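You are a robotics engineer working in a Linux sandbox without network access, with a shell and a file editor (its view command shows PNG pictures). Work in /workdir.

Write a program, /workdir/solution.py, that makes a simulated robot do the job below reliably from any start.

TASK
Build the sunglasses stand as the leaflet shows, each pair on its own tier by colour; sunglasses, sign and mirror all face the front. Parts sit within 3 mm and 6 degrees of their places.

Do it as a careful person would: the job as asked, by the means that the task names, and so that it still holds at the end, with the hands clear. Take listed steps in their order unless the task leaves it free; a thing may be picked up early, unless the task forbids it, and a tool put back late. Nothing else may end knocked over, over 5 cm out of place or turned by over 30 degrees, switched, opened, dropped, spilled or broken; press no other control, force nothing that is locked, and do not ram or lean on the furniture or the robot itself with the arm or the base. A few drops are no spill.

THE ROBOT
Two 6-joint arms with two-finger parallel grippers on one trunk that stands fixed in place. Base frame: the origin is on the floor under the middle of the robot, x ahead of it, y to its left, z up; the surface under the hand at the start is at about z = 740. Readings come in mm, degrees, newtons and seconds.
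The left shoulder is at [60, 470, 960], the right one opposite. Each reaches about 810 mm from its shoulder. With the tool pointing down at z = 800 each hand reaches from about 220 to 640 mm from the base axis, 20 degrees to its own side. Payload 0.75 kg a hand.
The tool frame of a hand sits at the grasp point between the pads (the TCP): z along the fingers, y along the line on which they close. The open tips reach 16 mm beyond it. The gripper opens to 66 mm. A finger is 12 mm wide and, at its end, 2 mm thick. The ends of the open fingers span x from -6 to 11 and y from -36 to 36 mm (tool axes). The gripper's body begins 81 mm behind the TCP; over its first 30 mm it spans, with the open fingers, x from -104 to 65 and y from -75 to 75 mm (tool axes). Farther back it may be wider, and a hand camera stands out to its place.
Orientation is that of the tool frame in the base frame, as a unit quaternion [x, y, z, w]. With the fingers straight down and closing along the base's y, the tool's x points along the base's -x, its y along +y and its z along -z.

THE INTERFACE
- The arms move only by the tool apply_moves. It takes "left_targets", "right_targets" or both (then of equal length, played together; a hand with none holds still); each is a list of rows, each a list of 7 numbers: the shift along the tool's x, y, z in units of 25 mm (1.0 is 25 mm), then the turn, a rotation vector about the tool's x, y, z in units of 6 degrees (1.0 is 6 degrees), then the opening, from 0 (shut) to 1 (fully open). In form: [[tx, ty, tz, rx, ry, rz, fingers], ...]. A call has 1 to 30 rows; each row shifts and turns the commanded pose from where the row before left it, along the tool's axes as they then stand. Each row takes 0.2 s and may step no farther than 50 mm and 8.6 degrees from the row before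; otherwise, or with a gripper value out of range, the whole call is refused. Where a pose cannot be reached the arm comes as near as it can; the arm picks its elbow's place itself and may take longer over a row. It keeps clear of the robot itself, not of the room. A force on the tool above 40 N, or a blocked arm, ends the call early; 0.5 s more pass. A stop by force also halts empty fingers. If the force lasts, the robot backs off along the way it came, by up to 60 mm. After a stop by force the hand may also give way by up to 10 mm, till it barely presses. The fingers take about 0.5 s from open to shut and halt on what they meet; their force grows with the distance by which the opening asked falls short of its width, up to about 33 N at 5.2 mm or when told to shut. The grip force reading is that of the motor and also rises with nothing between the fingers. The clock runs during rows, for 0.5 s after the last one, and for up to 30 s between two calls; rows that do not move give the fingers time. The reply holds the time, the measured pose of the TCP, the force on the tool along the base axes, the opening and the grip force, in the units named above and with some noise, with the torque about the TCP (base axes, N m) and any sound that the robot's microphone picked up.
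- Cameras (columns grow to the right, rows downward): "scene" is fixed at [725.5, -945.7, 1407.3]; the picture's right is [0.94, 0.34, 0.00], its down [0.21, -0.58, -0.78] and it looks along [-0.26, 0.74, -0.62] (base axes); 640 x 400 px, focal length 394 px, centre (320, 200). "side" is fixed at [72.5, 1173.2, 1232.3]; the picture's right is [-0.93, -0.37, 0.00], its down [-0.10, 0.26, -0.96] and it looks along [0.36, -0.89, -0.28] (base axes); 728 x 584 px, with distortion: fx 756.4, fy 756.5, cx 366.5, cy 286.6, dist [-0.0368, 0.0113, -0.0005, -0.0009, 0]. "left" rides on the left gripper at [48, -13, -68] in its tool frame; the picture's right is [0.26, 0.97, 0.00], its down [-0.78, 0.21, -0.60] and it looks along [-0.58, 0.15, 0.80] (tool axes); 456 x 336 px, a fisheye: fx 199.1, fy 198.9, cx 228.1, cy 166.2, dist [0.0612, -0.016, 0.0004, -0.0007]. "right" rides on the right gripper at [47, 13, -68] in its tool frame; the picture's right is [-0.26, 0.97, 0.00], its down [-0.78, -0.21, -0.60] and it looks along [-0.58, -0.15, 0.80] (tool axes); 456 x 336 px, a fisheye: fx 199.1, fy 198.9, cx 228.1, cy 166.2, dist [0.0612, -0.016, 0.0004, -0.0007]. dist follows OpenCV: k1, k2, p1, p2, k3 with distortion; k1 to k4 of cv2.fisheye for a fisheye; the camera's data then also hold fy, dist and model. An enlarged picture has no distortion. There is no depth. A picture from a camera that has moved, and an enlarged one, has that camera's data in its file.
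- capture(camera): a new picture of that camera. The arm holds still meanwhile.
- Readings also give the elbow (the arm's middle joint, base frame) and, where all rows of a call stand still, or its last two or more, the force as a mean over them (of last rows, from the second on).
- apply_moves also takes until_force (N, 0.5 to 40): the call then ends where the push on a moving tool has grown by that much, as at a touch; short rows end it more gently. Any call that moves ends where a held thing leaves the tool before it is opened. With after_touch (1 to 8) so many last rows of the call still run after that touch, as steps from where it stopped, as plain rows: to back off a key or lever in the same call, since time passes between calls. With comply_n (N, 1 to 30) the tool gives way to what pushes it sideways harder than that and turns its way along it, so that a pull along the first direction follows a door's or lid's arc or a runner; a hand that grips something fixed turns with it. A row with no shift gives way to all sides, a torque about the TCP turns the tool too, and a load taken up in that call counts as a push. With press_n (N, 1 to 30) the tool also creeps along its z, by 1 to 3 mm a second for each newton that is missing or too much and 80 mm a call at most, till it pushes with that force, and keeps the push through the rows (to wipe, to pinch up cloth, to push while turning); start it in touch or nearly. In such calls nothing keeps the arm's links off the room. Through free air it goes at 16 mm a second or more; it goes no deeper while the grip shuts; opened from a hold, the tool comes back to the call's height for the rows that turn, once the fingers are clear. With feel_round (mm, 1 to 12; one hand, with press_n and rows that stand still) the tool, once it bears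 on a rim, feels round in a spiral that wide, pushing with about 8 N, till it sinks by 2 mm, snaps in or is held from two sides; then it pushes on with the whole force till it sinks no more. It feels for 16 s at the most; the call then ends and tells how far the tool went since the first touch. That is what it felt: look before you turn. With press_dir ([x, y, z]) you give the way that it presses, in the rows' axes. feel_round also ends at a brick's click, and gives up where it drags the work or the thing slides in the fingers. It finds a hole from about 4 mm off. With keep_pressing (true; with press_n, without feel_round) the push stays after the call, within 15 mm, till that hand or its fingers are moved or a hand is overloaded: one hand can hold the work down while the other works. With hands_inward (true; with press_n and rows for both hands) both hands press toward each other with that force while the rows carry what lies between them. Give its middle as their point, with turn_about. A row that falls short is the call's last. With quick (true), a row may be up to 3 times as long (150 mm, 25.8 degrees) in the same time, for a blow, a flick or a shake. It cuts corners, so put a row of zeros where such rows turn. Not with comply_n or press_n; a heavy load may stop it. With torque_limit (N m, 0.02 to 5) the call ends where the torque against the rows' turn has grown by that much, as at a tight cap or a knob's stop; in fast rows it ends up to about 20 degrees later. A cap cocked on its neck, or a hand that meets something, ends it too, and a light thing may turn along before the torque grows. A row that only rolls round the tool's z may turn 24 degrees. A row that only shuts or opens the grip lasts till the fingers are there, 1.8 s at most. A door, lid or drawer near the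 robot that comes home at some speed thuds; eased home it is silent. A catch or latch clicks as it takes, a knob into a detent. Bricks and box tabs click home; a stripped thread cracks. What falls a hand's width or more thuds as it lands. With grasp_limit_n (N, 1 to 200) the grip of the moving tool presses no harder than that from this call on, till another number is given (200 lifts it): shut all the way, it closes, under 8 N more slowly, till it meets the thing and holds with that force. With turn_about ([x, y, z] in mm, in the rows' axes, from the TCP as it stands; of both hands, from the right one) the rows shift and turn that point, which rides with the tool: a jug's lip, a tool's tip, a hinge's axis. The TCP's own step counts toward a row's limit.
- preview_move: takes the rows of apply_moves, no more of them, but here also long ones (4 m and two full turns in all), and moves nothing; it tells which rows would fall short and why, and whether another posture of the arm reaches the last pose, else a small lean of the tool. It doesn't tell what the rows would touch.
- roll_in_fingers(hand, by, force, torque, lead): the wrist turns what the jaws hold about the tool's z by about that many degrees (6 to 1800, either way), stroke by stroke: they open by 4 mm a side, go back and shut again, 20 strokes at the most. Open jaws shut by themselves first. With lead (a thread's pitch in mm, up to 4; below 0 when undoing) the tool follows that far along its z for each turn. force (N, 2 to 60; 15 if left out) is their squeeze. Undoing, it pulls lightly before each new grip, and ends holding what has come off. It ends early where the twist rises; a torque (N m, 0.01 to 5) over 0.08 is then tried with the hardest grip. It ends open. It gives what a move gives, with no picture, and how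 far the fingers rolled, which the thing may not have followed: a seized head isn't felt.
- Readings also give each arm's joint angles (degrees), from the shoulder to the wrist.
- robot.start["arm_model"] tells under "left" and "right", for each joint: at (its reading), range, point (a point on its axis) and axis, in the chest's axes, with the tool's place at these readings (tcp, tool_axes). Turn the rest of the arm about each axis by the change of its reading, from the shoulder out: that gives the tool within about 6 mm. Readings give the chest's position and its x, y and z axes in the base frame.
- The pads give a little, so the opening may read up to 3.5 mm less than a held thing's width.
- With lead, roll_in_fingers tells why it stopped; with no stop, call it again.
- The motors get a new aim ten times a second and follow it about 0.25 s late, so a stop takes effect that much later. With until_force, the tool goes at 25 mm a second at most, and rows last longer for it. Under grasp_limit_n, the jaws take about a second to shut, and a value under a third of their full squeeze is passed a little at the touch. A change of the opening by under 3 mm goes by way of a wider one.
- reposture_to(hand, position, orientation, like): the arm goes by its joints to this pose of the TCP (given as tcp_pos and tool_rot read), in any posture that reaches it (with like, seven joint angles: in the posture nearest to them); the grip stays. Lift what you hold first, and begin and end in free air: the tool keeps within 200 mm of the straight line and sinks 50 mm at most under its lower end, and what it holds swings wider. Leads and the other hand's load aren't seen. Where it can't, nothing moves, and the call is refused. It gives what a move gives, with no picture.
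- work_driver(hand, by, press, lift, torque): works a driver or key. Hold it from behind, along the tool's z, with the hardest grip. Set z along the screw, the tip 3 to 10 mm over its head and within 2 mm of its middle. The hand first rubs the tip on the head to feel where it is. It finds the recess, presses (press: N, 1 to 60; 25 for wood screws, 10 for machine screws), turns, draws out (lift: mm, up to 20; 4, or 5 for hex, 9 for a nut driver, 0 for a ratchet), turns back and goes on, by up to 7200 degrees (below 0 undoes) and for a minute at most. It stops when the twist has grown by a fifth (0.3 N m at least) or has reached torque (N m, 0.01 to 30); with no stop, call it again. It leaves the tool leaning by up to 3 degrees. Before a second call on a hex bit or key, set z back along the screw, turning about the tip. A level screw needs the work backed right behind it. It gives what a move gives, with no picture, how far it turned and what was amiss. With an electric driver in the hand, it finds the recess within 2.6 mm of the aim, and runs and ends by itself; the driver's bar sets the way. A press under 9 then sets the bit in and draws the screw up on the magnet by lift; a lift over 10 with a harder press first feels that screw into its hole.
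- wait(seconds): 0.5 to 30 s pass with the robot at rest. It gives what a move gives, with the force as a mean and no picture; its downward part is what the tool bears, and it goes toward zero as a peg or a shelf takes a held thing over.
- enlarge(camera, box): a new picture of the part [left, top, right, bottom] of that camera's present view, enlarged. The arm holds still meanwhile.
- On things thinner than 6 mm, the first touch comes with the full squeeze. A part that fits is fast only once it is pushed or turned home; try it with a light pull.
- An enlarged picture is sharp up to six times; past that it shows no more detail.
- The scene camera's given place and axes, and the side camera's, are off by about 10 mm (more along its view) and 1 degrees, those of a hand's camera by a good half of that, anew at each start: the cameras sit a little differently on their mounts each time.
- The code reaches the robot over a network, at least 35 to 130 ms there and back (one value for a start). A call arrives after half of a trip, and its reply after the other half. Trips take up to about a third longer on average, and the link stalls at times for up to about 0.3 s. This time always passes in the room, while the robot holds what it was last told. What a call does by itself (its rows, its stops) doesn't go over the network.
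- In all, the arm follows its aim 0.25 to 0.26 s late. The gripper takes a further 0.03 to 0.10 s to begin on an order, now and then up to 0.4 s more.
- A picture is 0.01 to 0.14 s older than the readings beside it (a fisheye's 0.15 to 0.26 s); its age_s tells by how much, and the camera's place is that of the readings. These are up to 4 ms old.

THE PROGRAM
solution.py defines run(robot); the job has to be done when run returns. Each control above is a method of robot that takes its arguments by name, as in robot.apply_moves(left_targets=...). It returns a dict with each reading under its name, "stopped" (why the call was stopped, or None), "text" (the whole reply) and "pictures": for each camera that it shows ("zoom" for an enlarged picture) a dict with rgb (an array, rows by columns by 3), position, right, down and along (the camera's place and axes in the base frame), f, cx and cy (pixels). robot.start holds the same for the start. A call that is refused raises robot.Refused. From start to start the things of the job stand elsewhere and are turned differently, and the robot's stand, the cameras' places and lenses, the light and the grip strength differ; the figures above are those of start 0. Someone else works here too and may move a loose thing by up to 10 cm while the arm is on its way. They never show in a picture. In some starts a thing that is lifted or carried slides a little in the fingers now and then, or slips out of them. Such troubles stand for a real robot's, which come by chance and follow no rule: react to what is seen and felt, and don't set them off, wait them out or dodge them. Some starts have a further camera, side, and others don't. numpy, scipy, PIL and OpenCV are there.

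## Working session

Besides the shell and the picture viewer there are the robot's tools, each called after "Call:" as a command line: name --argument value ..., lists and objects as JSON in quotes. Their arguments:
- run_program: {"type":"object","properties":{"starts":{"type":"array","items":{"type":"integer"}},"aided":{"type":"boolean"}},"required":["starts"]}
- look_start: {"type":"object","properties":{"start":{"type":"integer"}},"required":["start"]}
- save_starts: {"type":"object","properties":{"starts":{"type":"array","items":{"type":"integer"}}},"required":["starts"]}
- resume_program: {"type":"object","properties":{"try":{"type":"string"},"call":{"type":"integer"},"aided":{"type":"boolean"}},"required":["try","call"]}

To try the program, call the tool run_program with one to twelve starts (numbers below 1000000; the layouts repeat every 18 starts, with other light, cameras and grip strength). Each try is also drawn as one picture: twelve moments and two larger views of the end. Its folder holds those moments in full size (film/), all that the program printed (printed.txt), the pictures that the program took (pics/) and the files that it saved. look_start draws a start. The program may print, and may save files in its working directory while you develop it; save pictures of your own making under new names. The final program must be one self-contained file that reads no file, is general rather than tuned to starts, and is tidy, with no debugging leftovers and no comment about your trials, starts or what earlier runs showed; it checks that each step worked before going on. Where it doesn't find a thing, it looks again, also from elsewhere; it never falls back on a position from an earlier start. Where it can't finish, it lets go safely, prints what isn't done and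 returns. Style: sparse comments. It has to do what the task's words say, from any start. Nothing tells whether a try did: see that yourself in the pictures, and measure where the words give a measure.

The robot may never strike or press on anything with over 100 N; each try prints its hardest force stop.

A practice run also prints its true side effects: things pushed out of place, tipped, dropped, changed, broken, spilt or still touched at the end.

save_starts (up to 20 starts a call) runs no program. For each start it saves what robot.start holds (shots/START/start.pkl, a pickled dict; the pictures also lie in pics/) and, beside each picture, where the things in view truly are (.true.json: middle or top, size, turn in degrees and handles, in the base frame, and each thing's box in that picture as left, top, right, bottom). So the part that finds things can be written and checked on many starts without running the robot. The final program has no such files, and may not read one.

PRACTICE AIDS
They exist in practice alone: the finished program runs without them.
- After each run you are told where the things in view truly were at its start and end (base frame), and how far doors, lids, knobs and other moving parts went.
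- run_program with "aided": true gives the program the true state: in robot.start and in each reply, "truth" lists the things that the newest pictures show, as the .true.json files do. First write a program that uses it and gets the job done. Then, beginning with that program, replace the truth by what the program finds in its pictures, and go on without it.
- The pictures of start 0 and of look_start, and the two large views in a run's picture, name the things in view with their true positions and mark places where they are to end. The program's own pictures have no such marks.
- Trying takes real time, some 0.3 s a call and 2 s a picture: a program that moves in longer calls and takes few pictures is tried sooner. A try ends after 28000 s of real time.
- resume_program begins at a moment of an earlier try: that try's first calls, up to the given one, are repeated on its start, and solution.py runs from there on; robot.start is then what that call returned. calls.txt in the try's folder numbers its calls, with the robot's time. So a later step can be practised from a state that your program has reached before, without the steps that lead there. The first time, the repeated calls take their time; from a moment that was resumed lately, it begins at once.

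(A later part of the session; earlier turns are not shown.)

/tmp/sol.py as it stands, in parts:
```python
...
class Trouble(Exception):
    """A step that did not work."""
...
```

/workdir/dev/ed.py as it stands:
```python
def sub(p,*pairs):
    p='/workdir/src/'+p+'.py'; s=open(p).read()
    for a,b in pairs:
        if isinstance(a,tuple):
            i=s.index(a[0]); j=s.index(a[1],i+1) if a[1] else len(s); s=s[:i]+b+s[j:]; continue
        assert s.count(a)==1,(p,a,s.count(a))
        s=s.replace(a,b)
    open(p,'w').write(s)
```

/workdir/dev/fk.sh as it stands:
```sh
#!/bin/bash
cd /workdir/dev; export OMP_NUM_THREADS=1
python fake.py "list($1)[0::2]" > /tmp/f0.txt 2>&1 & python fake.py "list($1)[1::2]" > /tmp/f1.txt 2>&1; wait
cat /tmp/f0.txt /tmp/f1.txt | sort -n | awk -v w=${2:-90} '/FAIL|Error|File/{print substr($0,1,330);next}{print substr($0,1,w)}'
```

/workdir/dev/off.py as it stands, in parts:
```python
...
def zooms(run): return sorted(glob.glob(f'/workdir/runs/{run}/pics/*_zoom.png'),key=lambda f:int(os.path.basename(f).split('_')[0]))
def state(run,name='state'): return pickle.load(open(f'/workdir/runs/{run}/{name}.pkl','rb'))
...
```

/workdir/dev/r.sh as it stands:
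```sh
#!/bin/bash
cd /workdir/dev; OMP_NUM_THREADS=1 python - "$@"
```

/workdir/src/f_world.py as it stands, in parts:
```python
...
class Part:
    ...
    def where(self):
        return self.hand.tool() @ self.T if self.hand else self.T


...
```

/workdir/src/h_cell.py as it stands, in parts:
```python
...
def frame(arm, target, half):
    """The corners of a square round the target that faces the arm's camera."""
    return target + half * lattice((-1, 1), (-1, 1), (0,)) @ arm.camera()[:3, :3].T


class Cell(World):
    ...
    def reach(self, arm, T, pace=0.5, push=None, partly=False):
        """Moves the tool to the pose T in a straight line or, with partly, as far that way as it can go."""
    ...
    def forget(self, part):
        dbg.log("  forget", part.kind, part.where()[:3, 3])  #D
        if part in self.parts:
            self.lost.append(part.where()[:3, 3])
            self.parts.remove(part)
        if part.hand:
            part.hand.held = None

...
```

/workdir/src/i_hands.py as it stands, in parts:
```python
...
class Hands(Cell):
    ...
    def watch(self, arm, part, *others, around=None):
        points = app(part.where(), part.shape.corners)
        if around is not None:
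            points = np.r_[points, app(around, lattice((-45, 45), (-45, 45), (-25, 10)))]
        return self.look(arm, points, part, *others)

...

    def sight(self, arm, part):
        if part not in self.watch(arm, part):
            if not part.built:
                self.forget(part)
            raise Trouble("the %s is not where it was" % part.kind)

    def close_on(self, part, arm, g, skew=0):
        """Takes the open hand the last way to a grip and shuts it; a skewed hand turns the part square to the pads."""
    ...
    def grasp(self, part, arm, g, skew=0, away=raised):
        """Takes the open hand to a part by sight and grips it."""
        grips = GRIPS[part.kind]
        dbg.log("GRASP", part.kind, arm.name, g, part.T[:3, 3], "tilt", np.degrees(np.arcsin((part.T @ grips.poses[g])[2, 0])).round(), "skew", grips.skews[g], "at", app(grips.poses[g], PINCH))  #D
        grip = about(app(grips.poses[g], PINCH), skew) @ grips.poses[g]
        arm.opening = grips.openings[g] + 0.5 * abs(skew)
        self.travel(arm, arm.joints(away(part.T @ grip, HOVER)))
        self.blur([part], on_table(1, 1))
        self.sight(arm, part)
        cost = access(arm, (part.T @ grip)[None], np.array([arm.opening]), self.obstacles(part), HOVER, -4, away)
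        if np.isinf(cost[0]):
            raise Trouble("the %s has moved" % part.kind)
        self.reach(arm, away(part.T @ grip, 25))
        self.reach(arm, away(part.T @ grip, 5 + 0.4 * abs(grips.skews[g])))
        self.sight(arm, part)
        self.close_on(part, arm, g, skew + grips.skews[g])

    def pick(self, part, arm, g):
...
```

View /workdir/v/m.jpg

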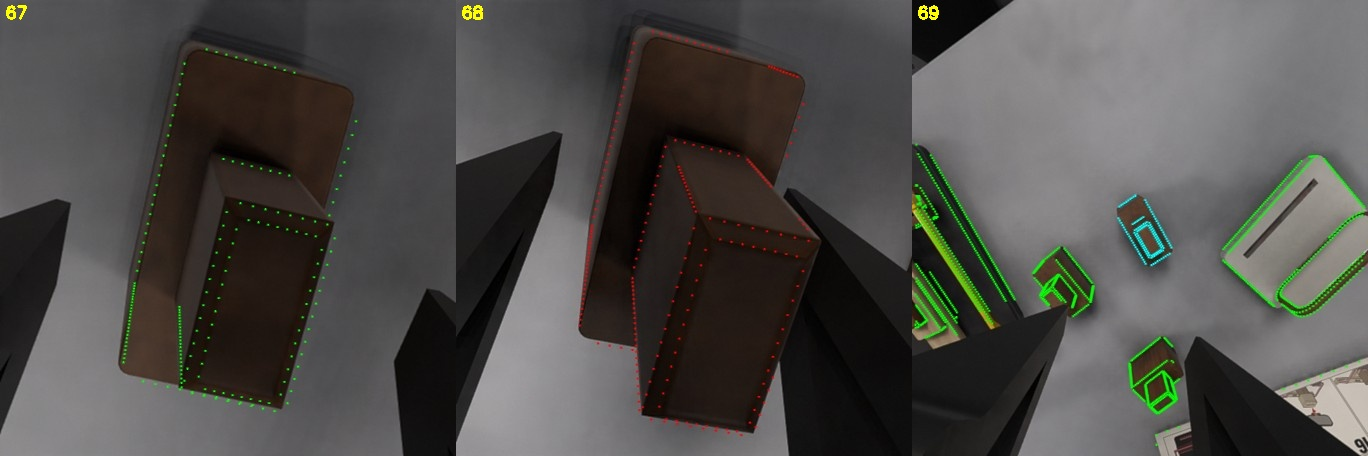

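```bash
cd /workdir; dev/r.sh <<'EOF'
from ed import sub
sub('i_hands',("""        points = app(part.where(), part.shape.corners)
        if around""","""        points = np.r_[app(part.where(), part.shape.corners), frame(arm, app(part.where(), part.shape.centre), 35)]
        if around"""),
("""        self.reach(arm, away(part.T @ grip, 5 + 0.4 * abs(grips.skews[g])))
        self.sight(arm, part)
""","""        self.reach(arm, away(part.T @ grip, 5 + 0.4 * abs(grips.skews[g])))
        if part not in self.watch(arm, part) and part not in self.parts:
            raise Trouble("the %s has gone" % part.kind)
"""),
("""    def sight(self, arm, part):
        if part not in self.watch(arm, part):
            if not part.built:
                self.forget(part)
            raise Trouble("the %s is not where it was" % part.kind)

""",""),
("""        self.sight(arm, part)
        cost =""","""        if part not in self.watch(arm, part):
            if not part.built:
                self.forget(part)
            raise Trouble("the %s is not where it was" % part.kind)
        cost ="""))
EOF
time dev/fk.sh "range(18)" 150
```

```text
0 cpu 32 robot 1012 picks 24 [348.  10.]  (teL0) (poR0) plR0 siL18 beR9 tbR0 gbR0 yeL0 poR0 beR0 tbR0 (gbR45s) gbR18 teL9 poR18 beR-27 tbR-9 (gbR36s) 
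1 cpu 28 robot 948 picks 22 [348. -38.]  (poR0) plR9 siL0 beR0 tbR9 gbR36 yeL-9 poR0 beR0 tbR18 (gbR27s) gbR0 teL-9 poR0 beR18 tbR36 (gbR-45s) gbR0 pi
2 cpu 36 robot 987 picks 22 [348.  10.]  (poR0) plL-45 (gbR9) siL0 beR0 tbR18 gbR9 yeL0 poR9 beR9 tbR18 (gbR45s) gbR0 teL0 poR18 beR18 tbR36 gbR-45 pi
3 cpu 28 robot 1010 picks 22 [459. -16.]  (gbR36s) siL0 beR9 tbR0 gbR27 yeL18 poR9 beR18 tbR0 gbR-36 teL18 poR18 beR-27 (tbR45s) tbR9 (gbR9) gbR45 piL
4 cpu 24 robot 924 picks 20 [342.  -2.]  plR0 siL27 beR0 tbR18 gbR18 yeL9 poR0 beR18 tbR27 gbR18 teL36 poR45 beR18 (tbR36s) tbR36 gbR-9 piL45 poR-54 c
5 cpu 29 robot 1061 picks 24 [360. -80.]  (poR0) plR0 (gbR-45s) siL9 beR0 tbR0 gbR0 yeL18 poR0 beR0 (tbR-45s) tbR0 gbR0 teL18 poR18 beR0 (tbR36) tbR9 
6 cpu 36 robot 991 picks 21 [330. -20.]  (teL0) (poR0) plR0 siL-27 beR0 tbR18 gbR0 yeL18 poR0 beR0 tbR27 gbR18 teL18 poR0 beR45 tbR36 gbR18 piL-45 poL
7 cpu 36 robot 1165 picks 28 [330. -32.]  siL9 (teR0) (poR0) (poR0) (piL0) (poR-9) plR-45 siL45 PASS siR-27 beR0 tbR9 gbR0 yeL18 poR0 beR0 tbR18 gbR36
8 cpu 37 robot 1033 picks 24 [ 330. -110.]  (gbR0) plR0 (gbR45s) siL0 beR0 tbR0 gbR0 yeL18 poR0 beR0 tbR0 gbR0 teR0 poR-9 beR27 (tbR45s) tbR0 gbR18 (p
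9 cpu 29 robot 1106 picks 23 [577. 121.]  siL36 beL18 (tbR0) tbL0 gbL18 yeL27 poL27 beL-36 (tbR0) tbL18 gbL45 teL27 poL18 beL-54 (tbR45) tbL18 (gbR45s
10 cpu 40 robot 1070 picks 26 [348.  88.]  (teL0) (piL0) plR27 plL0 siL18 beR18 tbR9 gbR27 yeL0 poL9 beR18 tbR9 gbR27 teL0 poR27 beR27 (tbR45s) tbR18 
11 cpu 32 robot 1133 picks 26 [390. -20.]  (beR0) (poL0) (teL0) (poL0) plR36 siL36 beR9 tbR36 gbR0 yeL27 poL0 beR9 tbR45 PASS tbL-27 gbR0 (teL0) teL36
12 cpu 34 robot 981 picks 22 [348.  58.]  (teL0) (piL0) plL0 siL0 beR9 tbR0 gbR18 yeL0 poL0 beR27 tbR9 gbR27 teL0 poR36 beR45 tbR18 (gbR-45s) gbR27 pi
13 cpu 30 robot 991 picks 21 [348.  -8.]  (poR0) plR27 siL27 beR0 tbR27 gbR0 yeL9 poL0 beR9 tbR36 gbR0 teL18 poR9 beR18 tbR27 PASS tbL-27 gbR45 piL36 
14 cpu 20 robot 948 picks 21 [432. -35.]  (gbR27s) (poR45) siL0 beR9 tbR18 gbR0 yeL9 poR9 beR18 tbR27 gbR18 teL18 poR27 beR27 tbR36 (gbR45s) gbR9 piL2
15 cpu 37 robot 973 picks 22 [348. -50.]  (teL0) (piL9) (poR18) plR-45 siL0 beR0 tbR0 gbR0 yeL0 poR0 beR0 tbR0 gbR36 teL-9 poL27 beR0 tbR18 gbR36 piL1
16 cpu 34 robot 1091 picks 25 [330.  -2.]  (teL0) (poR0) plR27 siL18 beR0 tbR-27 gbR27 yeL9 poL0 beR9 tbR27 gbR-36 (teL0) teL18 poR9 beR18 (tbR45s) tb
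17 cpu 26 robot 987 picks 23 [348. -80.]  siL45 (poR0) plR0 siL27 beR0 tbR0 gbR0 yeL9 poR0 beR0 tbR0 gbR0 teL18 poR0 beR0 (tbR45s) tbR9 (gbR-45s) gbR0
real	4m56.969s
user	7m53.324s
sys	0m0.587s
```

```bash
cd /workdir; cat solution.py; rm -rf bak_ctx9a; cp -r src bak_ctx9a; pgrep -af python | head
```

```text
import os, sys
os.environ['OMP_NUM_THREADS']=os.environ['OPENBLAS_NUM_THREADS']='1'
sys.path[:0]=['/workdir/src','/workdir/dev']
from j_job import run
```

Call:
run_program --starts '[129,133,134,135,137,139,141,142]'

```text
start 129: the program crashed; ended at 1 s after 2 calls; force stops 0; side effects: none; picture: runs/029_start129/film.png
truly, at the start (base frame, mm): stand plinth middle [459.0, -16.0, 777.0], turned 180.0 degrees; tier beam middle [396.0, -148.0, 752.0], turned -82.0 degrees; grooved bar middle [627.0, -51.0, 747.0], turned 169.0 degrees; temple bar middle [500.0, -380.0, 748.0], turned -90.0 degrees; show sunglasses middle [379.0, 393.0, 762.0], turned -109.0 degrees; stand post middle [358.0, -73.0, 786.0], turned 174.0 degrees; tier beam middle [351.0, -257.0, 752.0], turned -102.0 degrees; grooved bar middle [611.0, -187.0, 747.0], turned -175.0 degrees; temple bar middle [557.0, -356.0, 748.0], turned -81.0 degrees; show sunglasses middle [286.0, 226.0, 761.0], turned -98.0 degrees; stand post middle [331.0, 33.0, 786.0], turned -171.0 degrees; tier beam middle [378.0, -433.0, 752.0], turned -46.0 degrees; grooved bar middle [679.0, -264.0, 747.0], turned 18.0 degrees; temple bar middle [712.0, -412.0, 748.0], turned -64.0 degrees; show sunglasses middle [444.0, 180.0, 763.0], turned -107.0 degrees; stand post middle [285.0, -65.0, 786.0], turned 30.0 degrees
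truly, at the end (base frame, mm): stand plinth middle [459.0, -16.0, 777.0], turned 180.0 degrees; tier beam middle [396.0, -148.0, 752.0], turned -82.0 degrees; grooved bar middle [627.0, -51.0, 747.0], turned 169.0 degrees; temple bar middle [500.0, -380.0, 748.0], turned -90.0 degrees; show sunglasses middle [379.0, 393.0, 762.0], turned -109.0 degrees; stand post middle [358.0, -73.0, 786.0], turned 174.0 degrees; tier beam middle [351.0, -257.0, 752.0], turned -102.0 degrees; grooved bar middle [611.0, -187.0, 747.0], turned -175.0 degrees; temple bar middle [557.0, -356.0, 748.0], turned -81.0 degrees; show sunglasses middle [286.0, 226.0, 761.0], turned -98.0 degrees; stand post middle [331.0, 33.0, 786.0], turned -171.0 degrees; tier beam middle [378.0, -433.0, 752.0], turned -46.0 degrees; grooved bar middle [679.0, -264.0, 747.0], turned 18.0 degrees; temple bar middle [712.0, -412.0, 748.0], turned -64.0 degrees; show sunglasses middle [444.0, 180.0, 763.0], turned -107.0 degrees; stand post middle [285.0, -65.0, 786.0], turned 30.0 degrees
Traceback (most recent call last):
  File "/workdir/src/j_job.py", line 381, in run
    reason = job.build()
  File "/workdir/src/j_job.py", line 353, in build
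    self.survey()
    ~~~~~~~~~~~^^
  File "/workdir/src/h_cell.py", line 202, in survey
    self.calibrate(arm)
    ~~~~~~~~~~~~~~^^^^^
  File "/workdir/src/h_cell.py", line 194, in calibrate
    seen.append(self.locate_camera(arm, arm.enlarge([120, 60, 336, 276])))
                ~~~~~~~~~~~~~~~~~~^^^^^^^^^^^^^^^^^^^^^^^^^^^^^^^^^^^^^^^
  File "/workdir/src/f_world.py", line 146, in locate_camera
    fit = Fit(pic, tips.shape, T, link @ self.cov @ link.T + np.diag(MODEL_DOUBT ** 2), tips.shape.core[:0])
  File "/workdir/src/d_vision.py", line 208, in __init__
    shaded = not shape.plain and self.weakest > 0.3 and self.strain < 2
                 ^^^^^^^^^^^
AttributeError: 'Shape' object has no attribute 'plain'. Did you mean: 'plate'?

start 133: the program crashed; ended at 1 s after 2 calls; force stops 0; side effects: none; picture: runs/029_start133/film.png
truly, at the start (base frame, mm): stand plinth middle [631.0, -99.0, 777.0], turned 0.0 degrees; tier beam middle [372.0, -220.0, 752.0], turned 117.0 degrees; grooved bar middle [505.0, -247.0, 747.0], turned -95.0 degrees; temple bar middle [474.0, -511.0, 748.0], turned -86.0 degrees; show sunglasses middle [316.0, 268.0, 762.0], turned -91.0 degrees; stand post middle [386.0, -18.0, 786.0], turned -110.0 degrees; tier beam middle [373.0, -322.0, 752.0], turned -91.0 degrees; grooved bar middle [680.0, -246.0, 747.0], turned 167.0 degrees; temple bar middle [545.0, -482.0, 748.0], turned -84.0 degrees; show sunglasses middle [290.0, 37.0, 761.0], turned -95.0 degrees; stand post middle [315.0, -115.0, 786.0], turned -159.0 degrees; tier beam middle [371.0, -382.0, 752.0], turned -100.0 degrees; grooved bar middle [732.0, -401.0, 747.0], turned 123.0 degrees; temple bar middle [593.0, -470.0, 748.0],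 turned -90.0 degrees; show sunglasses middle [441.0, 94.0, 763.0], turned -78.0 degrees; stand post middle [518.0, -110.0, 786.0], turned -57.0 degrees
truly, at the end (base frame, mm): stand plinth middle [631.0, -99.0, 777.0], turned 0.0 degrees; tier beam middle [372.0, -220.0, 752.0], turned 117.0 degrees; grooved bar middle [505.0, -247.0, 747.0], turned -95.0 degrees; temple bar middle [474.0, -511.0, 748.0], turned -86.0 degrees; show sunglasses middle [316.0, 268.0, 762.0], turned -91.0 degrees; stand post middle [386.0, -18.0, 786.0], turned -110.0 degrees; tier beam middle [373.0, -322.0, 752.0], turned -91.0 degrees; grooved bar middle [680.0, -246.0, 747.0], turned 167.0 degrees; temple bar middle [545.0, -482.0, 748.0], turned -84.0 degrees; show sunglasses middle [290.0, 37.0, 761.0], turned -95.0 degrees; stand post middle [315.0, -115.0, 786.0], turned -159.0 degrees; tier beam middle [371.0, -382.0, 752.0], turned -100.0 degrees; grooved bar middle [732.0, -401.0, 747.0], turned 123.0 degrees; temple bar middle [593.0, -470.0, 748.0], turned -90.0 degrees; show sunglasses middle [441.0, 94.0, 763.0], turned -78.0 degrees; stand post middle [518.0, -110.0, 786.0], turned -57.0 degrees
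Traceback (most recent call last):
  File "/workdir/src/j_job.py", line 381, in run
    reason = job.build()
  File "/workdir/src/j_job.py", line 353, in build
    self.survey()
    ~~~~~~~~~~~^^
  File "/workdir/src/h_cell.py", line 202, in survey
    self.calibrate(arm)
    ~~~~~~~~~~~~~~^^^^^
  File "/workdir/src/h_cell.py", line 194, in calibrate
    seen.append(self.locate_camera(arm, arm.enlarge([120, 60, 336, 276])))
                ~~~~~~~~~~~~~~~~~~^^^^^^^^^^^^^^^^^^^^^^^^^^^^^^^^^^^^^^^
  File "/workdir/src/f_world.py", line 146, in locate_camera
    fit = Fit(pic, tips.shape, T, link @ self.cov @ link.T + np.diag(MODEL_DOUBT ** 2), tips.shape.core[:0])
  File "/workdir/src/d_vision.py", line 208, in __init__
    shaded = not shape.plain and self.weakest > 0.3 and self.strain < 2
                 ^^^^^^^^^^^
AttributeError: 'Shape' object has no attribute 'plain'. Did you mean: 'plate'?

start 134: the program crashed; ended at 1 s after 2 calls; force stops 0; side effects: none; picture: runs/029_start134/film.png
truly, at the start (base frame, mm): stand plinth middle [494.0, -95.0, 777.0], turned -176.0 degrees; tier beam middle [362.0, -255.0, 752.0], turned -90.0 degrees; grooved bar middle [319.0, -543.0, 747.0], turned 175.0 degrees; temple bar middle [453.0, -523.0, 748.0], turned 86.0 degrees; show sunglasses middle [334.0, 280.0, 762.0], turned -87.0 degrees; stand post middle [525.0, 82.0, 786.0], turned 18.0 degrees; tier beam middle [343.0, -309.0, 752.0], turned 92.0 degrees; grooved bar middle [339.0, -169.0, 747.0], turned -8.0 degrees; temple bar middle [551.0, -475.0, 748.0], turned -120.0 degrees; show sunglasses middle [290.0, 56.0, 761.0], turned -80.0 degrees; stand post middle [356.0, 51.0, 786.0], turned -37.0 degrees; tier beam middle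 [367.0, -373.0, 752.0], turned -84.0 degrees; grooved bar middle [648.0, -117.0, 747.0], turned 142.0 degrees; temple bar middle [719.0, -310.0, 748.0], turned 79.0 degrees; show sunglasses middle [482.0, 100.0, 763.0], turned -86.0 degrees; stand post middle [315.0, -448.0, 786.0], turned -160.0 degrees
truly, at the end (base frame, mm): stand plinth middle [494.0, -95.0, 777.0], turned -176.0 degrees; tier beam middle [362.0, -255.0, 752.0], turned -90.0 degrees; grooved bar middle [319.0, -543.0, 747.0], turned 175.0 degrees; temple bar middle [453.0, -523.0, 748.0], turned 86.0 degrees; show sunglasses middle [334.0, 280.0, 762.0], turned -87.0 degrees; stand post middle [525.0, 82.0, 786.0], turned 18.0 degrees; tier beam middle [343.0, -309.0, 752.0], turned 92.0 degrees; grooved bar middle [339.0, -169.0, 747.0], turned -8.0 degrees; temple bar middle [551.0, -475.0, 748.0], turned -120.0 degrees; show sunglasses middle [290.0, 56.0, 761.0], turned -80.0 degrees; stand post middle [356.0, 51.0, 786.0], turned -37.0 degrees; tier beam middle [367.0, -373.0, 752.0], turned -84.0 degrees; grooved bar middle [648.0, -117.0, 747.0], turned 142.0 degrees; temple bar middle [719.0, -310.0, 748.0], turned 79.0 degrees; show sunglasses middle [482.0, 100.0, 763.0], turned -86.0 degrees; stand post middle [315.0, -448.0, 786.0], turned -160.0 degrees
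Traceback (most recent call last):
  File "/workdir/src/j_job.py", line 381, in run
    reason = job.build()
  File "/workdir/src/j_job.py", line 353, in build
    self.survey()
    ~~~~~~~~~~~^^
  File "/workdir/src/h_cell.py", line 202, in survey
    self.calibrate(arm)
    ~~~~~~~~~~~~~~^^^^^
  File "/workdir/src/h_cell.py", line 194, in calibrate
    seen.append(self.locate_camera(arm, arm.enlarge([120, 60, 336, 276])))
                ~~~~~~~~~~~~~~~~~~^^^^^^^^^^^^^^^^^^^^^^^^^^^^^^^^^^^^^^^
  File "/workdir/src/f_world.py", line 146, in locate_camera
    fit = Fit(pic, tips.shape, T, link @ self.cov @ link.T + np.diag(MODEL_DOUBT ** 2), tips.shape.core[:0])
  File "/workdir/src/d_vision.py", line 208, in __init__
    shaded = not shape.plain and self.weakest > 0.3 and self.strain < 2
                 ^^^^^^^^^^^
AttributeError: 'Shape' object has no attribute 'plain'. Did you mean: 'plate'?

start 135: the program crashed; ended at 1 s after 2 calls; force stops 0; side effects: none; picture: runs/029_start135/film.png
truly, at the start (base frame, mm): stand plinth middle [577.0, 122.0, 777.0], turned -5.0 degrees; tier beam middle [353.0, -58.0, 752.0], turned -92.0 degrees; grooved bar middle [432.0, 80.0, 747.0], turned 1.0 degrees; temple bar middle [433.0, -279.0, 748.0], turned 123.0 degrees; show sunglasses middle [298.0, 454.0, 762.0], turned -87.0 degrees; stand post middle [404.0, 168.0, 786.0], turned -15.0 degrees; tier beam middle [366.0, -119.0, 752.0], turned -93.0 degrees; grooved bar middle [535.0, -68.0, 747.0], turned -57.0 degrees; temple bar middle [538.0, -395.0, 748.0], turned -2.0 degrees; show sunglasses middle [289.0, 289.0, 761.0], turned -101.0 degrees; stand post middle [607.0, 332.0, 786.0], turned 134.0 degrees; tier beam middle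 [362.0, -171.0, 752.0], turned -90.0 degrees; grooved bar middle [619.0, -71.0, 747.0], turned 90.0 degrees; temple bar middle [698.0, -132.0, 748.0], turned -114.0 degrees; show sunglasses middle [444.0, 289.0, 763.0], turned -89.0 degrees; stand post middle [318.0, 22.0, 786.0], turned -161.0 degrees
truly, at the end (base frame, mm): stand plinth middle [577.0, 122.0, 777.0], turned -5.0 degrees; tier beam middle [353.0, -58.0, 752.0], turned -92.0 degrees; grooved bar middle [432.0, 80.0, 747.0], turned 1.0 degrees; temple bar middle [433.0, -279.0, 748.0], turned 123.0 degrees; show sunglasses middle [298.0, 454.0, 762.0], turned -87.0 degrees; stand post middle [404.0, 168.0, 786.0], turned -15.0 degrees; tier beam middle [366.0, -119.0, 752.0], turned -93.0 degrees; grooved bar middle [535.0, -68.0, 747.0], turned -57.0 degrees; temple bar middle [538.0, -395.0, 748.0], turned -2.0 degrees; show sunglasses middle [289.0, 289.0, 761.0], turned -101.0 degrees; stand post middle [607.0, 332.0, 786.0], turned 134.0 degrees; tier beam middle [362.0, -171.0, 752.0], turned -90.0 degrees; grooved bar middle [619.0, -71.0, 747.0], turned 90.0 degrees; temple bar middle [698.0, -132.0, 748.0], turned -114.0 degrees; show sunglasses middle [444.0, 289.0, 763.0], turned -89.0 degrees; stand post middle [318.0, 22.0, 786.0], turned -161.0 degrees
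Traceback (most recent call last):
  File "/workdir/src/j_job.py", line 381, in run
    reason = job.build()
  File "/workdir/src/j_job.py", line 353, in build
    self.survey()
    ~~~~~~~~~~~^^
  File "/workdir/src/h_cell.py", line 202, in survey
    self.calibrate(arm)
    ~~~~~~~~~~~~~~^^^^^
  File "/workdir/src/h_cell.py", line 194, in calibrate
    seen.append(self.locate_camera(arm, arm.enlarge([120, 60, 336, 276])))
                ~~~~~~~~~~~~~~~~~~^^^^^^^^^^^^^^^^^^^^^^^^^^^^^^^^^^^^^^^
  File "/workdir/src/f_world.py", line 146, in locate_camera
    fit = Fit(pic, tips.shape, T, link @ self.cov @ link.T + np.diag(MODEL_DOUBT ** 2), tips.shape.core[:0])
  File "/workdir/src/d_vision.py", line 208, in __init__
    shaded = not shape.plain and self.weakest > 0.3 and self.strain < 2
                 ^^^^^^^^^^^
AttributeError: 'Shape' object has no attribute 'plain'. Did you mean: 'plate'?

start 137: the program crashed; ended at 2 s after 2 calls; force stops 0; side effects: none; picture: runs/029_start137/film.png
truly, at the start (base frame, mm): stand plinth middle [499.0, 5.0, 777.0], turned -5.0 degrees; tier beam middle [347.0, -132.0, 752.0], turned 95.0 degrees; grooved bar middle [507.0, -197.0, 747.0], turned -83.0 degrees; temple bar middle [666.0, -130.0, 748.0], turned 54.0 degrees; show sunglasses middle [358.0, 385.0, 762.0], turned -103.0 degrees; stand post middle [352.0, 82.0, 786.0], turned 33.0 degrees; tier beam middle [371.0, -212.0, 752.0], turned -90.0 degrees; grooved bar middle [740.0, -292.0, 747.0], turned -159.0 degrees; temple bar middle [533.0, -406.0, 748.0], turned -98.0 degrees; show sunglasses middle [344.0, 205.0, 761.0], turned -109.0 degrees; stand post middle [382.0, 14.0, 786.0], turned -33.0 degrees; tier beam middle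 [357.0, -265.0, 752.0], turned -92.0 degrees; grooved bar middle [329.0, -371.0, 747.0], turned 29.0 degrees; temple bar middle [750.0, -377.0, 748.0], turned -3.0 degrees; show sunglasses middle [499.0, 196.0, 763.0], turned -90.0 degrees; stand post middle [284.0, 45.0, 786.0], turned -11.0 degrees
truly, at the end (base frame, mm): stand plinth middle [499.0, 5.0, 777.0], turned -5.0 degrees; tier beam middle [347.0, -132.0, 752.0], turned 95.0 degrees; grooved bar middle [507.0, -197.0, 747.0], turned -83.0 degrees; temple bar middle [666.0, -130.0, 748.0], turned 54.0 degrees; show sunglasses middle [358.0, 385.0, 762.0], turned -103.0 degrees; stand post middle [352.0, 82.0, 786.0], turned 33.0 degrees; tier beam middle [371.0, -212.0, 752.0], turned -90.0 degrees; grooved bar middle [740.0, -292.0, 747.0], turned -159.0 degrees; temple bar middle [533.0, -406.0, 748.0], turned -98.0 degrees; show sunglasses middle [344.0, 205.0, 761.0], turned -109.0 degrees; stand post middle [382.0, 14.0, 786.0], turned -33.0 degrees; tier beam middle [357.0, -265.0, 752.0], turned -92.0 degrees; grooved bar middle [329.0, -371.0, 747.0], turned 29.0 degrees; temple bar middle [750.0, -377.0, 748.0], turned -3.0 degrees; show sunglasses middle [499.0, 196.0, 763.0], turned -90.0 degrees; stand post middle [284.0, 45.0, 786.0], turned -11.0 degrees
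Traceback (most recent call last):
  File "/workdir/src/j_job.py", line 381, in run
    reason = job.build()
  File "/workdir/src/j_job.py", line 353, in build
    self.survey()
    ~~~~~~~~~~~^^
  File "/workdir/src/h_cell.py", line 202, in survey
    self.calibrate(arm)
    ~~~~~~~~~~~~~~^^^^^
  File "/workdir/src/h_cell.py", line 194, in calibrate
    seen.append(self.locate_camera(arm, arm.enlarge([120, 60, 336, 276])))
                ~~~~~~~~~~~~~~~~~~^^^^^^^^^^^^^^^^^^^^^^^^^^^^^^^^^^^^^^^
  File "/workdir/src/f_world.py", line 146, in locate_camera
    fit = Fit(pic, tips.shape, T, link @ self.cov @ link.T + np.diag(MODEL_DOUBT ** 2), tips.shape.core[:0])
  File "/workdir/src/d_vision.py", line 208, in __init__
    shaded = not shape.plain and self.weakest > 0.3 and self.strain < 2
                 ^^^^^^^^^^^
AttributeError: 'Shape' object has no attribute 'plain'. Did you mean: 'plate'?

start 139: the program crashed; ended at 1 s after 2 calls; force stops 0; side effects: none; picture: runs/029_start139/film.png
truly, at the start (base frame, mm): stand plinth middle [494.0, -28.0, 777.0], turned -2.0 degrees; tier beam middle [362.0, -163.0, 752.0], turned -86.0 degrees; grooved bar middle [688.0, -167.0, 747.0], turned -4.0 degrees; temple bar middle [468.0, -372.0, 748.0], turned -81.0 degrees; show sunglasses middle [359.0, 379.0, 762.0], turned -94.0 degrees; stand post middle [348.0, 187.0, 786.0], turned -98.0 degrees; tier beam middle [358.0, -234.0, 752.0], turned -86.0 degrees; grooved bar middle [412.0, -381.0, 747.0], turned -86.0 degrees; temple bar middle [543.0, -406.0, 748.0], turned -89.0 degrees; show sunglasses middle [281.0, 193.0, 761.0], turned -102.0 degrees; stand post middle [637.0, -60.0, 786.0], turned 47.0 degrees; tier beam middle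 [324.0, -364.0, 752.0], turned 151.0 degrees; grooved bar middle [518.0, -211.0, 747.0], turned -97.0 degrees; temple bar middle [709.0, -346.0, 748.0], turned 177.0 degrees; show sunglasses middle [460.0, 150.0, 763.0], turned -81.0 degrees; stand post middle [337.0, 1.0, 786.0], turned 174.0 degrees
truly, at the end (base frame, mm): stand plinth middle [494.0, -28.0, 777.0], turned -2.0 degrees; tier beam middle [362.0, -163.0, 752.0], turned -86.0 degrees; grooved bar middle [688.0, -167.0, 747.0], turned -4.0 degrees; temple bar middle [468.0, -372.0, 748.0], turned -81.0 degrees; show sunglasses middle [359.0, 379.0, 762.0], turned -94.0 degrees; stand post middle [348.0, 187.0, 786.0], turned -98.0 degrees; tier beam middle [358.0, -234.0, 752.0], turned -86.0 degrees; grooved bar middle [412.0, -381.0, 747.0], turned -86.0 degrees; temple bar middle [543.0, -406.0, 748.0], turned -89.0 degrees; show sunglasses middle [281.0, 193.0, 761.0], turned -102.0 degrees; stand post middle [637.0, -60.0, 786.0], turned 47.0 degrees; tier beam middle [324.0, -364.0, 752.0], turned 151.0 degrees; grooved bar middle [518.0, -211.0, 747.0], turned -97.0 degrees; temple bar middle [709.0, -346.0, 748.0], turned 177.0 degrees; show sunglasses middle [460.0, 150.0, 763.0], turned -81.0 degrees; stand post middle [337.0, 1.0, 786.0], turned 174.0 degrees
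Traceback (most recent call last):
  File "/workdir/src/j_job.py", line 381, in run
    reason = job.build()
  File "/workdir/src/j_job.py", line 353, in build
    self.survey()
    ~~~~~~~~~~~^^
  File "/workdir/src/h_cell.py", line 202, in survey
    self.calibrate(arm)
    ~~~~~~~~~~~~~~^^^^^
  File "/workdir/src/h_cell.py", line 194, in calibrate
    seen.append(self.locate_camera(arm, arm.enlarge([120, 60, 336, 276])))
                ~~~~~~~~~~~~~~~~~~^^^^^^^^^^^^^^^^^^^^^^^^^^^^^^^^^^^^^^^
  File "/workdir/src/f_world.py", line 146, in locate_camera
    fit = Fit(pic, tips.shape, T, link @ self.cov @ link.T + np.diag(MODEL_DOUBT ** 2), tips.shape.core[:0])
  File "/workdir/src/d_vision.py", line 208, in __init__
    shaded = not shape.plain and self.weakest > 0.3 and self.strain < 2
                 ^^^^^^^^^^^
AttributeError: 'Shape' object has no attribute 'plain'. Did you mean: 'plate'?

start 141: the program crashed; ended at 1 s after 2 calls; force stops 0; side effects: none; picture: runs/029_start141/film.png
truly, at the start (base frame, mm): stand plinth middle [611.0, -65.0, 777.0], turned -93.0 degrees; tier beam middle [372.0, -266.0, 752.0], turned -93.0 degrees; grooved bar middle [425.0, -529.0, 747.0], turned 103.0 degrees; temple bar middle [607.0, -469.0, 748.0], turned -81.0 degrees; show sunglasses middle [302.0, 249.0, 762.0], turned -66.0 degrees; stand post middle [423.0, 63.0, 786.0], turned 99.0 degrees; tier beam middle [359.0, -171.0, 752.0], turned 65.0 degrees; grooved bar middle [707.0, -465.0, 747.0], turned -126.0 degrees; temple bar middle [677.0, -318.0, 748.0], turned 1.0 degrees; show sunglasses middle [332.0, 66.0, 761.0], turned -75.0 degrees; stand post middle [478.0, -54.0, 786.0], turned -124.0 degrees; tier beam middle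 [398.0, -317.0, 752.0], turned -90.0 degrees; grooved bar middle [690.0, -220.0, 747.0], turned 32.0 degrees; temple bar middle [522.0, -339.0, 748.0], turned -88.0 degrees; show sunglasses middle [488.0, 62.0, 763.0], turned -84.0 degrees; stand post middle [543.0, 94.0, 786.0], turned -166.0 degrees
truly, at the end (base frame, mm): stand plinth middle [611.0, -65.0, 777.0], turned -93.0 degrees; tier beam middle [372.0, -266.0, 752.0], turned -93.0 degrees; grooved bar middle [425.0, -529.0, 747.0], turned 103.0 degrees; temple bar middle [607.0, -469.0, 748.0], turned -81.0 degrees; show sunglasses middle [302.0, 249.0, 762.0], turned -66.0 degrees; stand post middle [423.0, 63.0, 786.0], turned 99.0 degrees; tier beam middle [359.0, -171.0, 752.0], turned 65.0 degrees; grooved bar middle [707.0, -465.0, 747.0], turned -126.0 degrees; temple bar middle [677.0, -318.0, 748.0], turned 1.0 degrees; show sunglasses middle [332.0, 66.0, 761.0], turned -75.0 degrees; stand post middle [478.0, -54.0, 786.0], turned -124.0 degrees; tier beam middle [398.0, -317.0, 752.0], turned -90.0 degrees; grooved bar middle [690.0, -220.0, 747.0], turned 32.0 degrees; temple bar middle [522.0, -339.0, 748.0], turned -88.0 degrees; show sunglasses middle [488.0, 62.0, 763.0], turned -84.0 degrees; stand post middle [543.0, 94.0, 786.0], turned -166.0 degrees
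Traceback (most recent call last):
  File "/workdir/src/j_job.py", line 381, in run
    reason = job.build()
  File "/workdir/src/j_job.py", line 353, in build
    self.survey()
    ~~~~~~~~~~~^^
  File "/workdir/src/h_cell.py", line 202, in survey
    self.calibrate(arm)
    ~~~~~~~~~~~~~~^^^^^
  File "/workdir/src/h_cell.py", line 194, in calibrate
    seen.append(self.locate_camera(arm, arm.enlarge([120, 60, 336, 276])))
                ~~~~~~~~~~~~~~~~~~^^^^^^^^^^^^^^^^^^^^^^^^^^^^^^^^^^^^^^^
  File "/workdir/src/f_world.py", line 146, in locate_camera
    fit = Fit(pic, tips.shape, T, link @ self.cov @ link.T + np.diag(MODEL_DOUBT ** 2), tips.shape.core[:0])
  File "/workdir/src/d_vision.py", line 208, in __init__
    shaded = not shape.plain and self.weakest > 0.3 and self.strain < 2
                 ^^^^^^^^^^^
AttributeError: 'Shape' object has no attribute 'plain'. Did you mean: 'plate'?

start 142: the program crashed; ended at 1 s after 2 calls; force stops 0; side effects: none; picture: runs/029_start142/film.png
truly, at the start (base frame, mm): stand plinth middle [523.0, -59.0, 777.0], turned 6.0 degrees; tier beam middle [403.0, -201.0, 752.0], turned -79.0 degrees; grooved bar middle [536.0, -265.0, 747.0], turned -92.0 degrees; temple bar middle [503.0, -469.0, 748.0], turned -96.0 degrees; show sunglasses middle [349.0, 337.0, 762.0], turned -89.0 degrees; stand post middle [471.0, 126.0, 786.0], turned 88.0 degrees; tier beam middle [416.0, -272.0, 752.0], turned -90.0 degrees; grooved bar middle [659.0, -118.0, 747.0], turned 45.0 degrees; temple bar middle [591.0, -487.0, 748.0], turned 78.0 degrees; show sunglasses middle [344.0, 86.0, 761.0], turned -66.0 degrees; stand post middle [592.0, -247.0, 786.0], turned -75.0 degrees; tier beam middle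 [416.0, -348.0, 752.0], turned -90.0 degrees; grooved bar middle [696.0, -281.0, 747.0], turned 134.0 degrees; temple bar middle [751.0, -461.0, 748.0], turned -135.0 degrees; show sunglasses middle [535.0, 156.0, 763.0], turned -106.0 degrees; stand post middle [389.0, -57.0, 786.0], turned -131.0 degrees
truly, at the end (base frame, mm): stand plinth middle [523.0, -59.0, 777.0], turned 6.0 degrees; tier beam middle [403.0, -201.0, 752.0], turned -79.0 degrees; grooved bar middle [536.0, -265.0, 747.0], turned -92.0 degrees; temple bar middle [503.0, -469.0, 748.0], turned -96.0 degrees; show sunglasses middle [349.0, 337.0, 762.0], turned -89.0 degrees; stand post middle [471.0, 126.0, 786.0], turned 88.0 degrees; tier beam middle [416.0, -272.0, 752.0], turned -90.0 degrees; grooved bar middle [659.0, -118.0, 747.0], turned 45.0 degrees; temple bar middle [591.0, -487.0, 748.0], turned 78.0 degrees; show sunglasses middle [344.0, 86.0, 761.0], turned -66.0 degrees; stand post middle [592.0, -247.0, 786.0], turned -75.0 degrees; tier beam middle [416.0, -348.0, 752.0], turned -90.0 degrees; grooved bar middle [696.0, -281.0, 747.0], turned 134.0 degrees; temple bar middle [751.0, -461.0, 748.0], turned -135.0 degrees; show sunglasses middle [535.0, 156.0, 763.0], turned -106.0 degrees; stand post middle [389.0, -57.0, 786.0], turned -131.0 degrees
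Traceback (most recent call last):
  File "/workdir/src/j_job.py", line 381, in run
    reason = job.build()
  File "/workdir/src/j_job.py", line 353, in build
    self.survey()
    ~~~~~~~~~~~^^
  File "/workdir/src/h_cell.py", line 202, in survey
    self.calibrate(arm)
    ~~~~~~~~~~~~~~^^^^^
  File "/workdir/src/h_cell.py", line 194, in calibrate
    seen.append(self.locate_camera(arm, arm.enlarge([120, 60, 336, 276])))
                ~~~~~~~~~~~~~~~~~~^^^^^^^^^^^^^^^^^^^^^^^^^^^^^^^^^^^^^^^
  File "/workdir/src/f_world.py", line 146, in locate_camera
    fit = Fit(pic, tips.shape, T, link @ self.cov @ link.T + np.diag(MODEL_DOUBT ** 2), tips.shape.core[:0])
  File "/workdir/src/d_vision.py", line 208, in __init__
    shaded = not shape.plain and self.weakest > 0.3 and self.strain < 2
                 ^^^^^^^^^^^
AttributeError: 'Shape' object has no attribute 'plain'. Did you mean: 'plate'?
```

```bash
cd /workdir; dev/r.sh <<'EOF'
from ed import sub
sub('b_shape',("""        self.rough = rough
""","""        self.rough, self.plain = rough, True
"""))
EOF
cat > dev/smoke.py <<'EOF'
from fake import *
run=sys.argv[1]; files=zooms(run); S=state(run)
class R(Robot):
    k=0
    def enlarge(s,camera,box):
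        if s.k>=min(len(files),int(sys.argv[2])): raise SystemExit('smoke ok, %d pictures'%s.k)
        f=files[s.k]; s.k+=1; c=json.load(open(f[:-3]+'json')); c['rgb']=cv2.imread(f)[...,::-1].copy(); return {'pictures':{'zoom':c}}
r=R(int(run.split('start')[-1])); r.grab=20
said=[]; dbg.log=lambda *a:said.append(a[0]) if a[0].isupper() else None
try: J.run(r)
finally: print(said)
EOF
cd dev; time python smoke.py 028_start118 60
```

```text
['MOUNT', 'MOUNT', 'IDENTIFY', 'IDENTIFY']smoke ok, 60 pictures

real	1m33.144s
user	1m32.254s
sys	0m0.211s
```

```bash
cd /workdir; rm -rf bak_ctx9a; cp -r src bak_ctx9a
```

```text
(no output)
```

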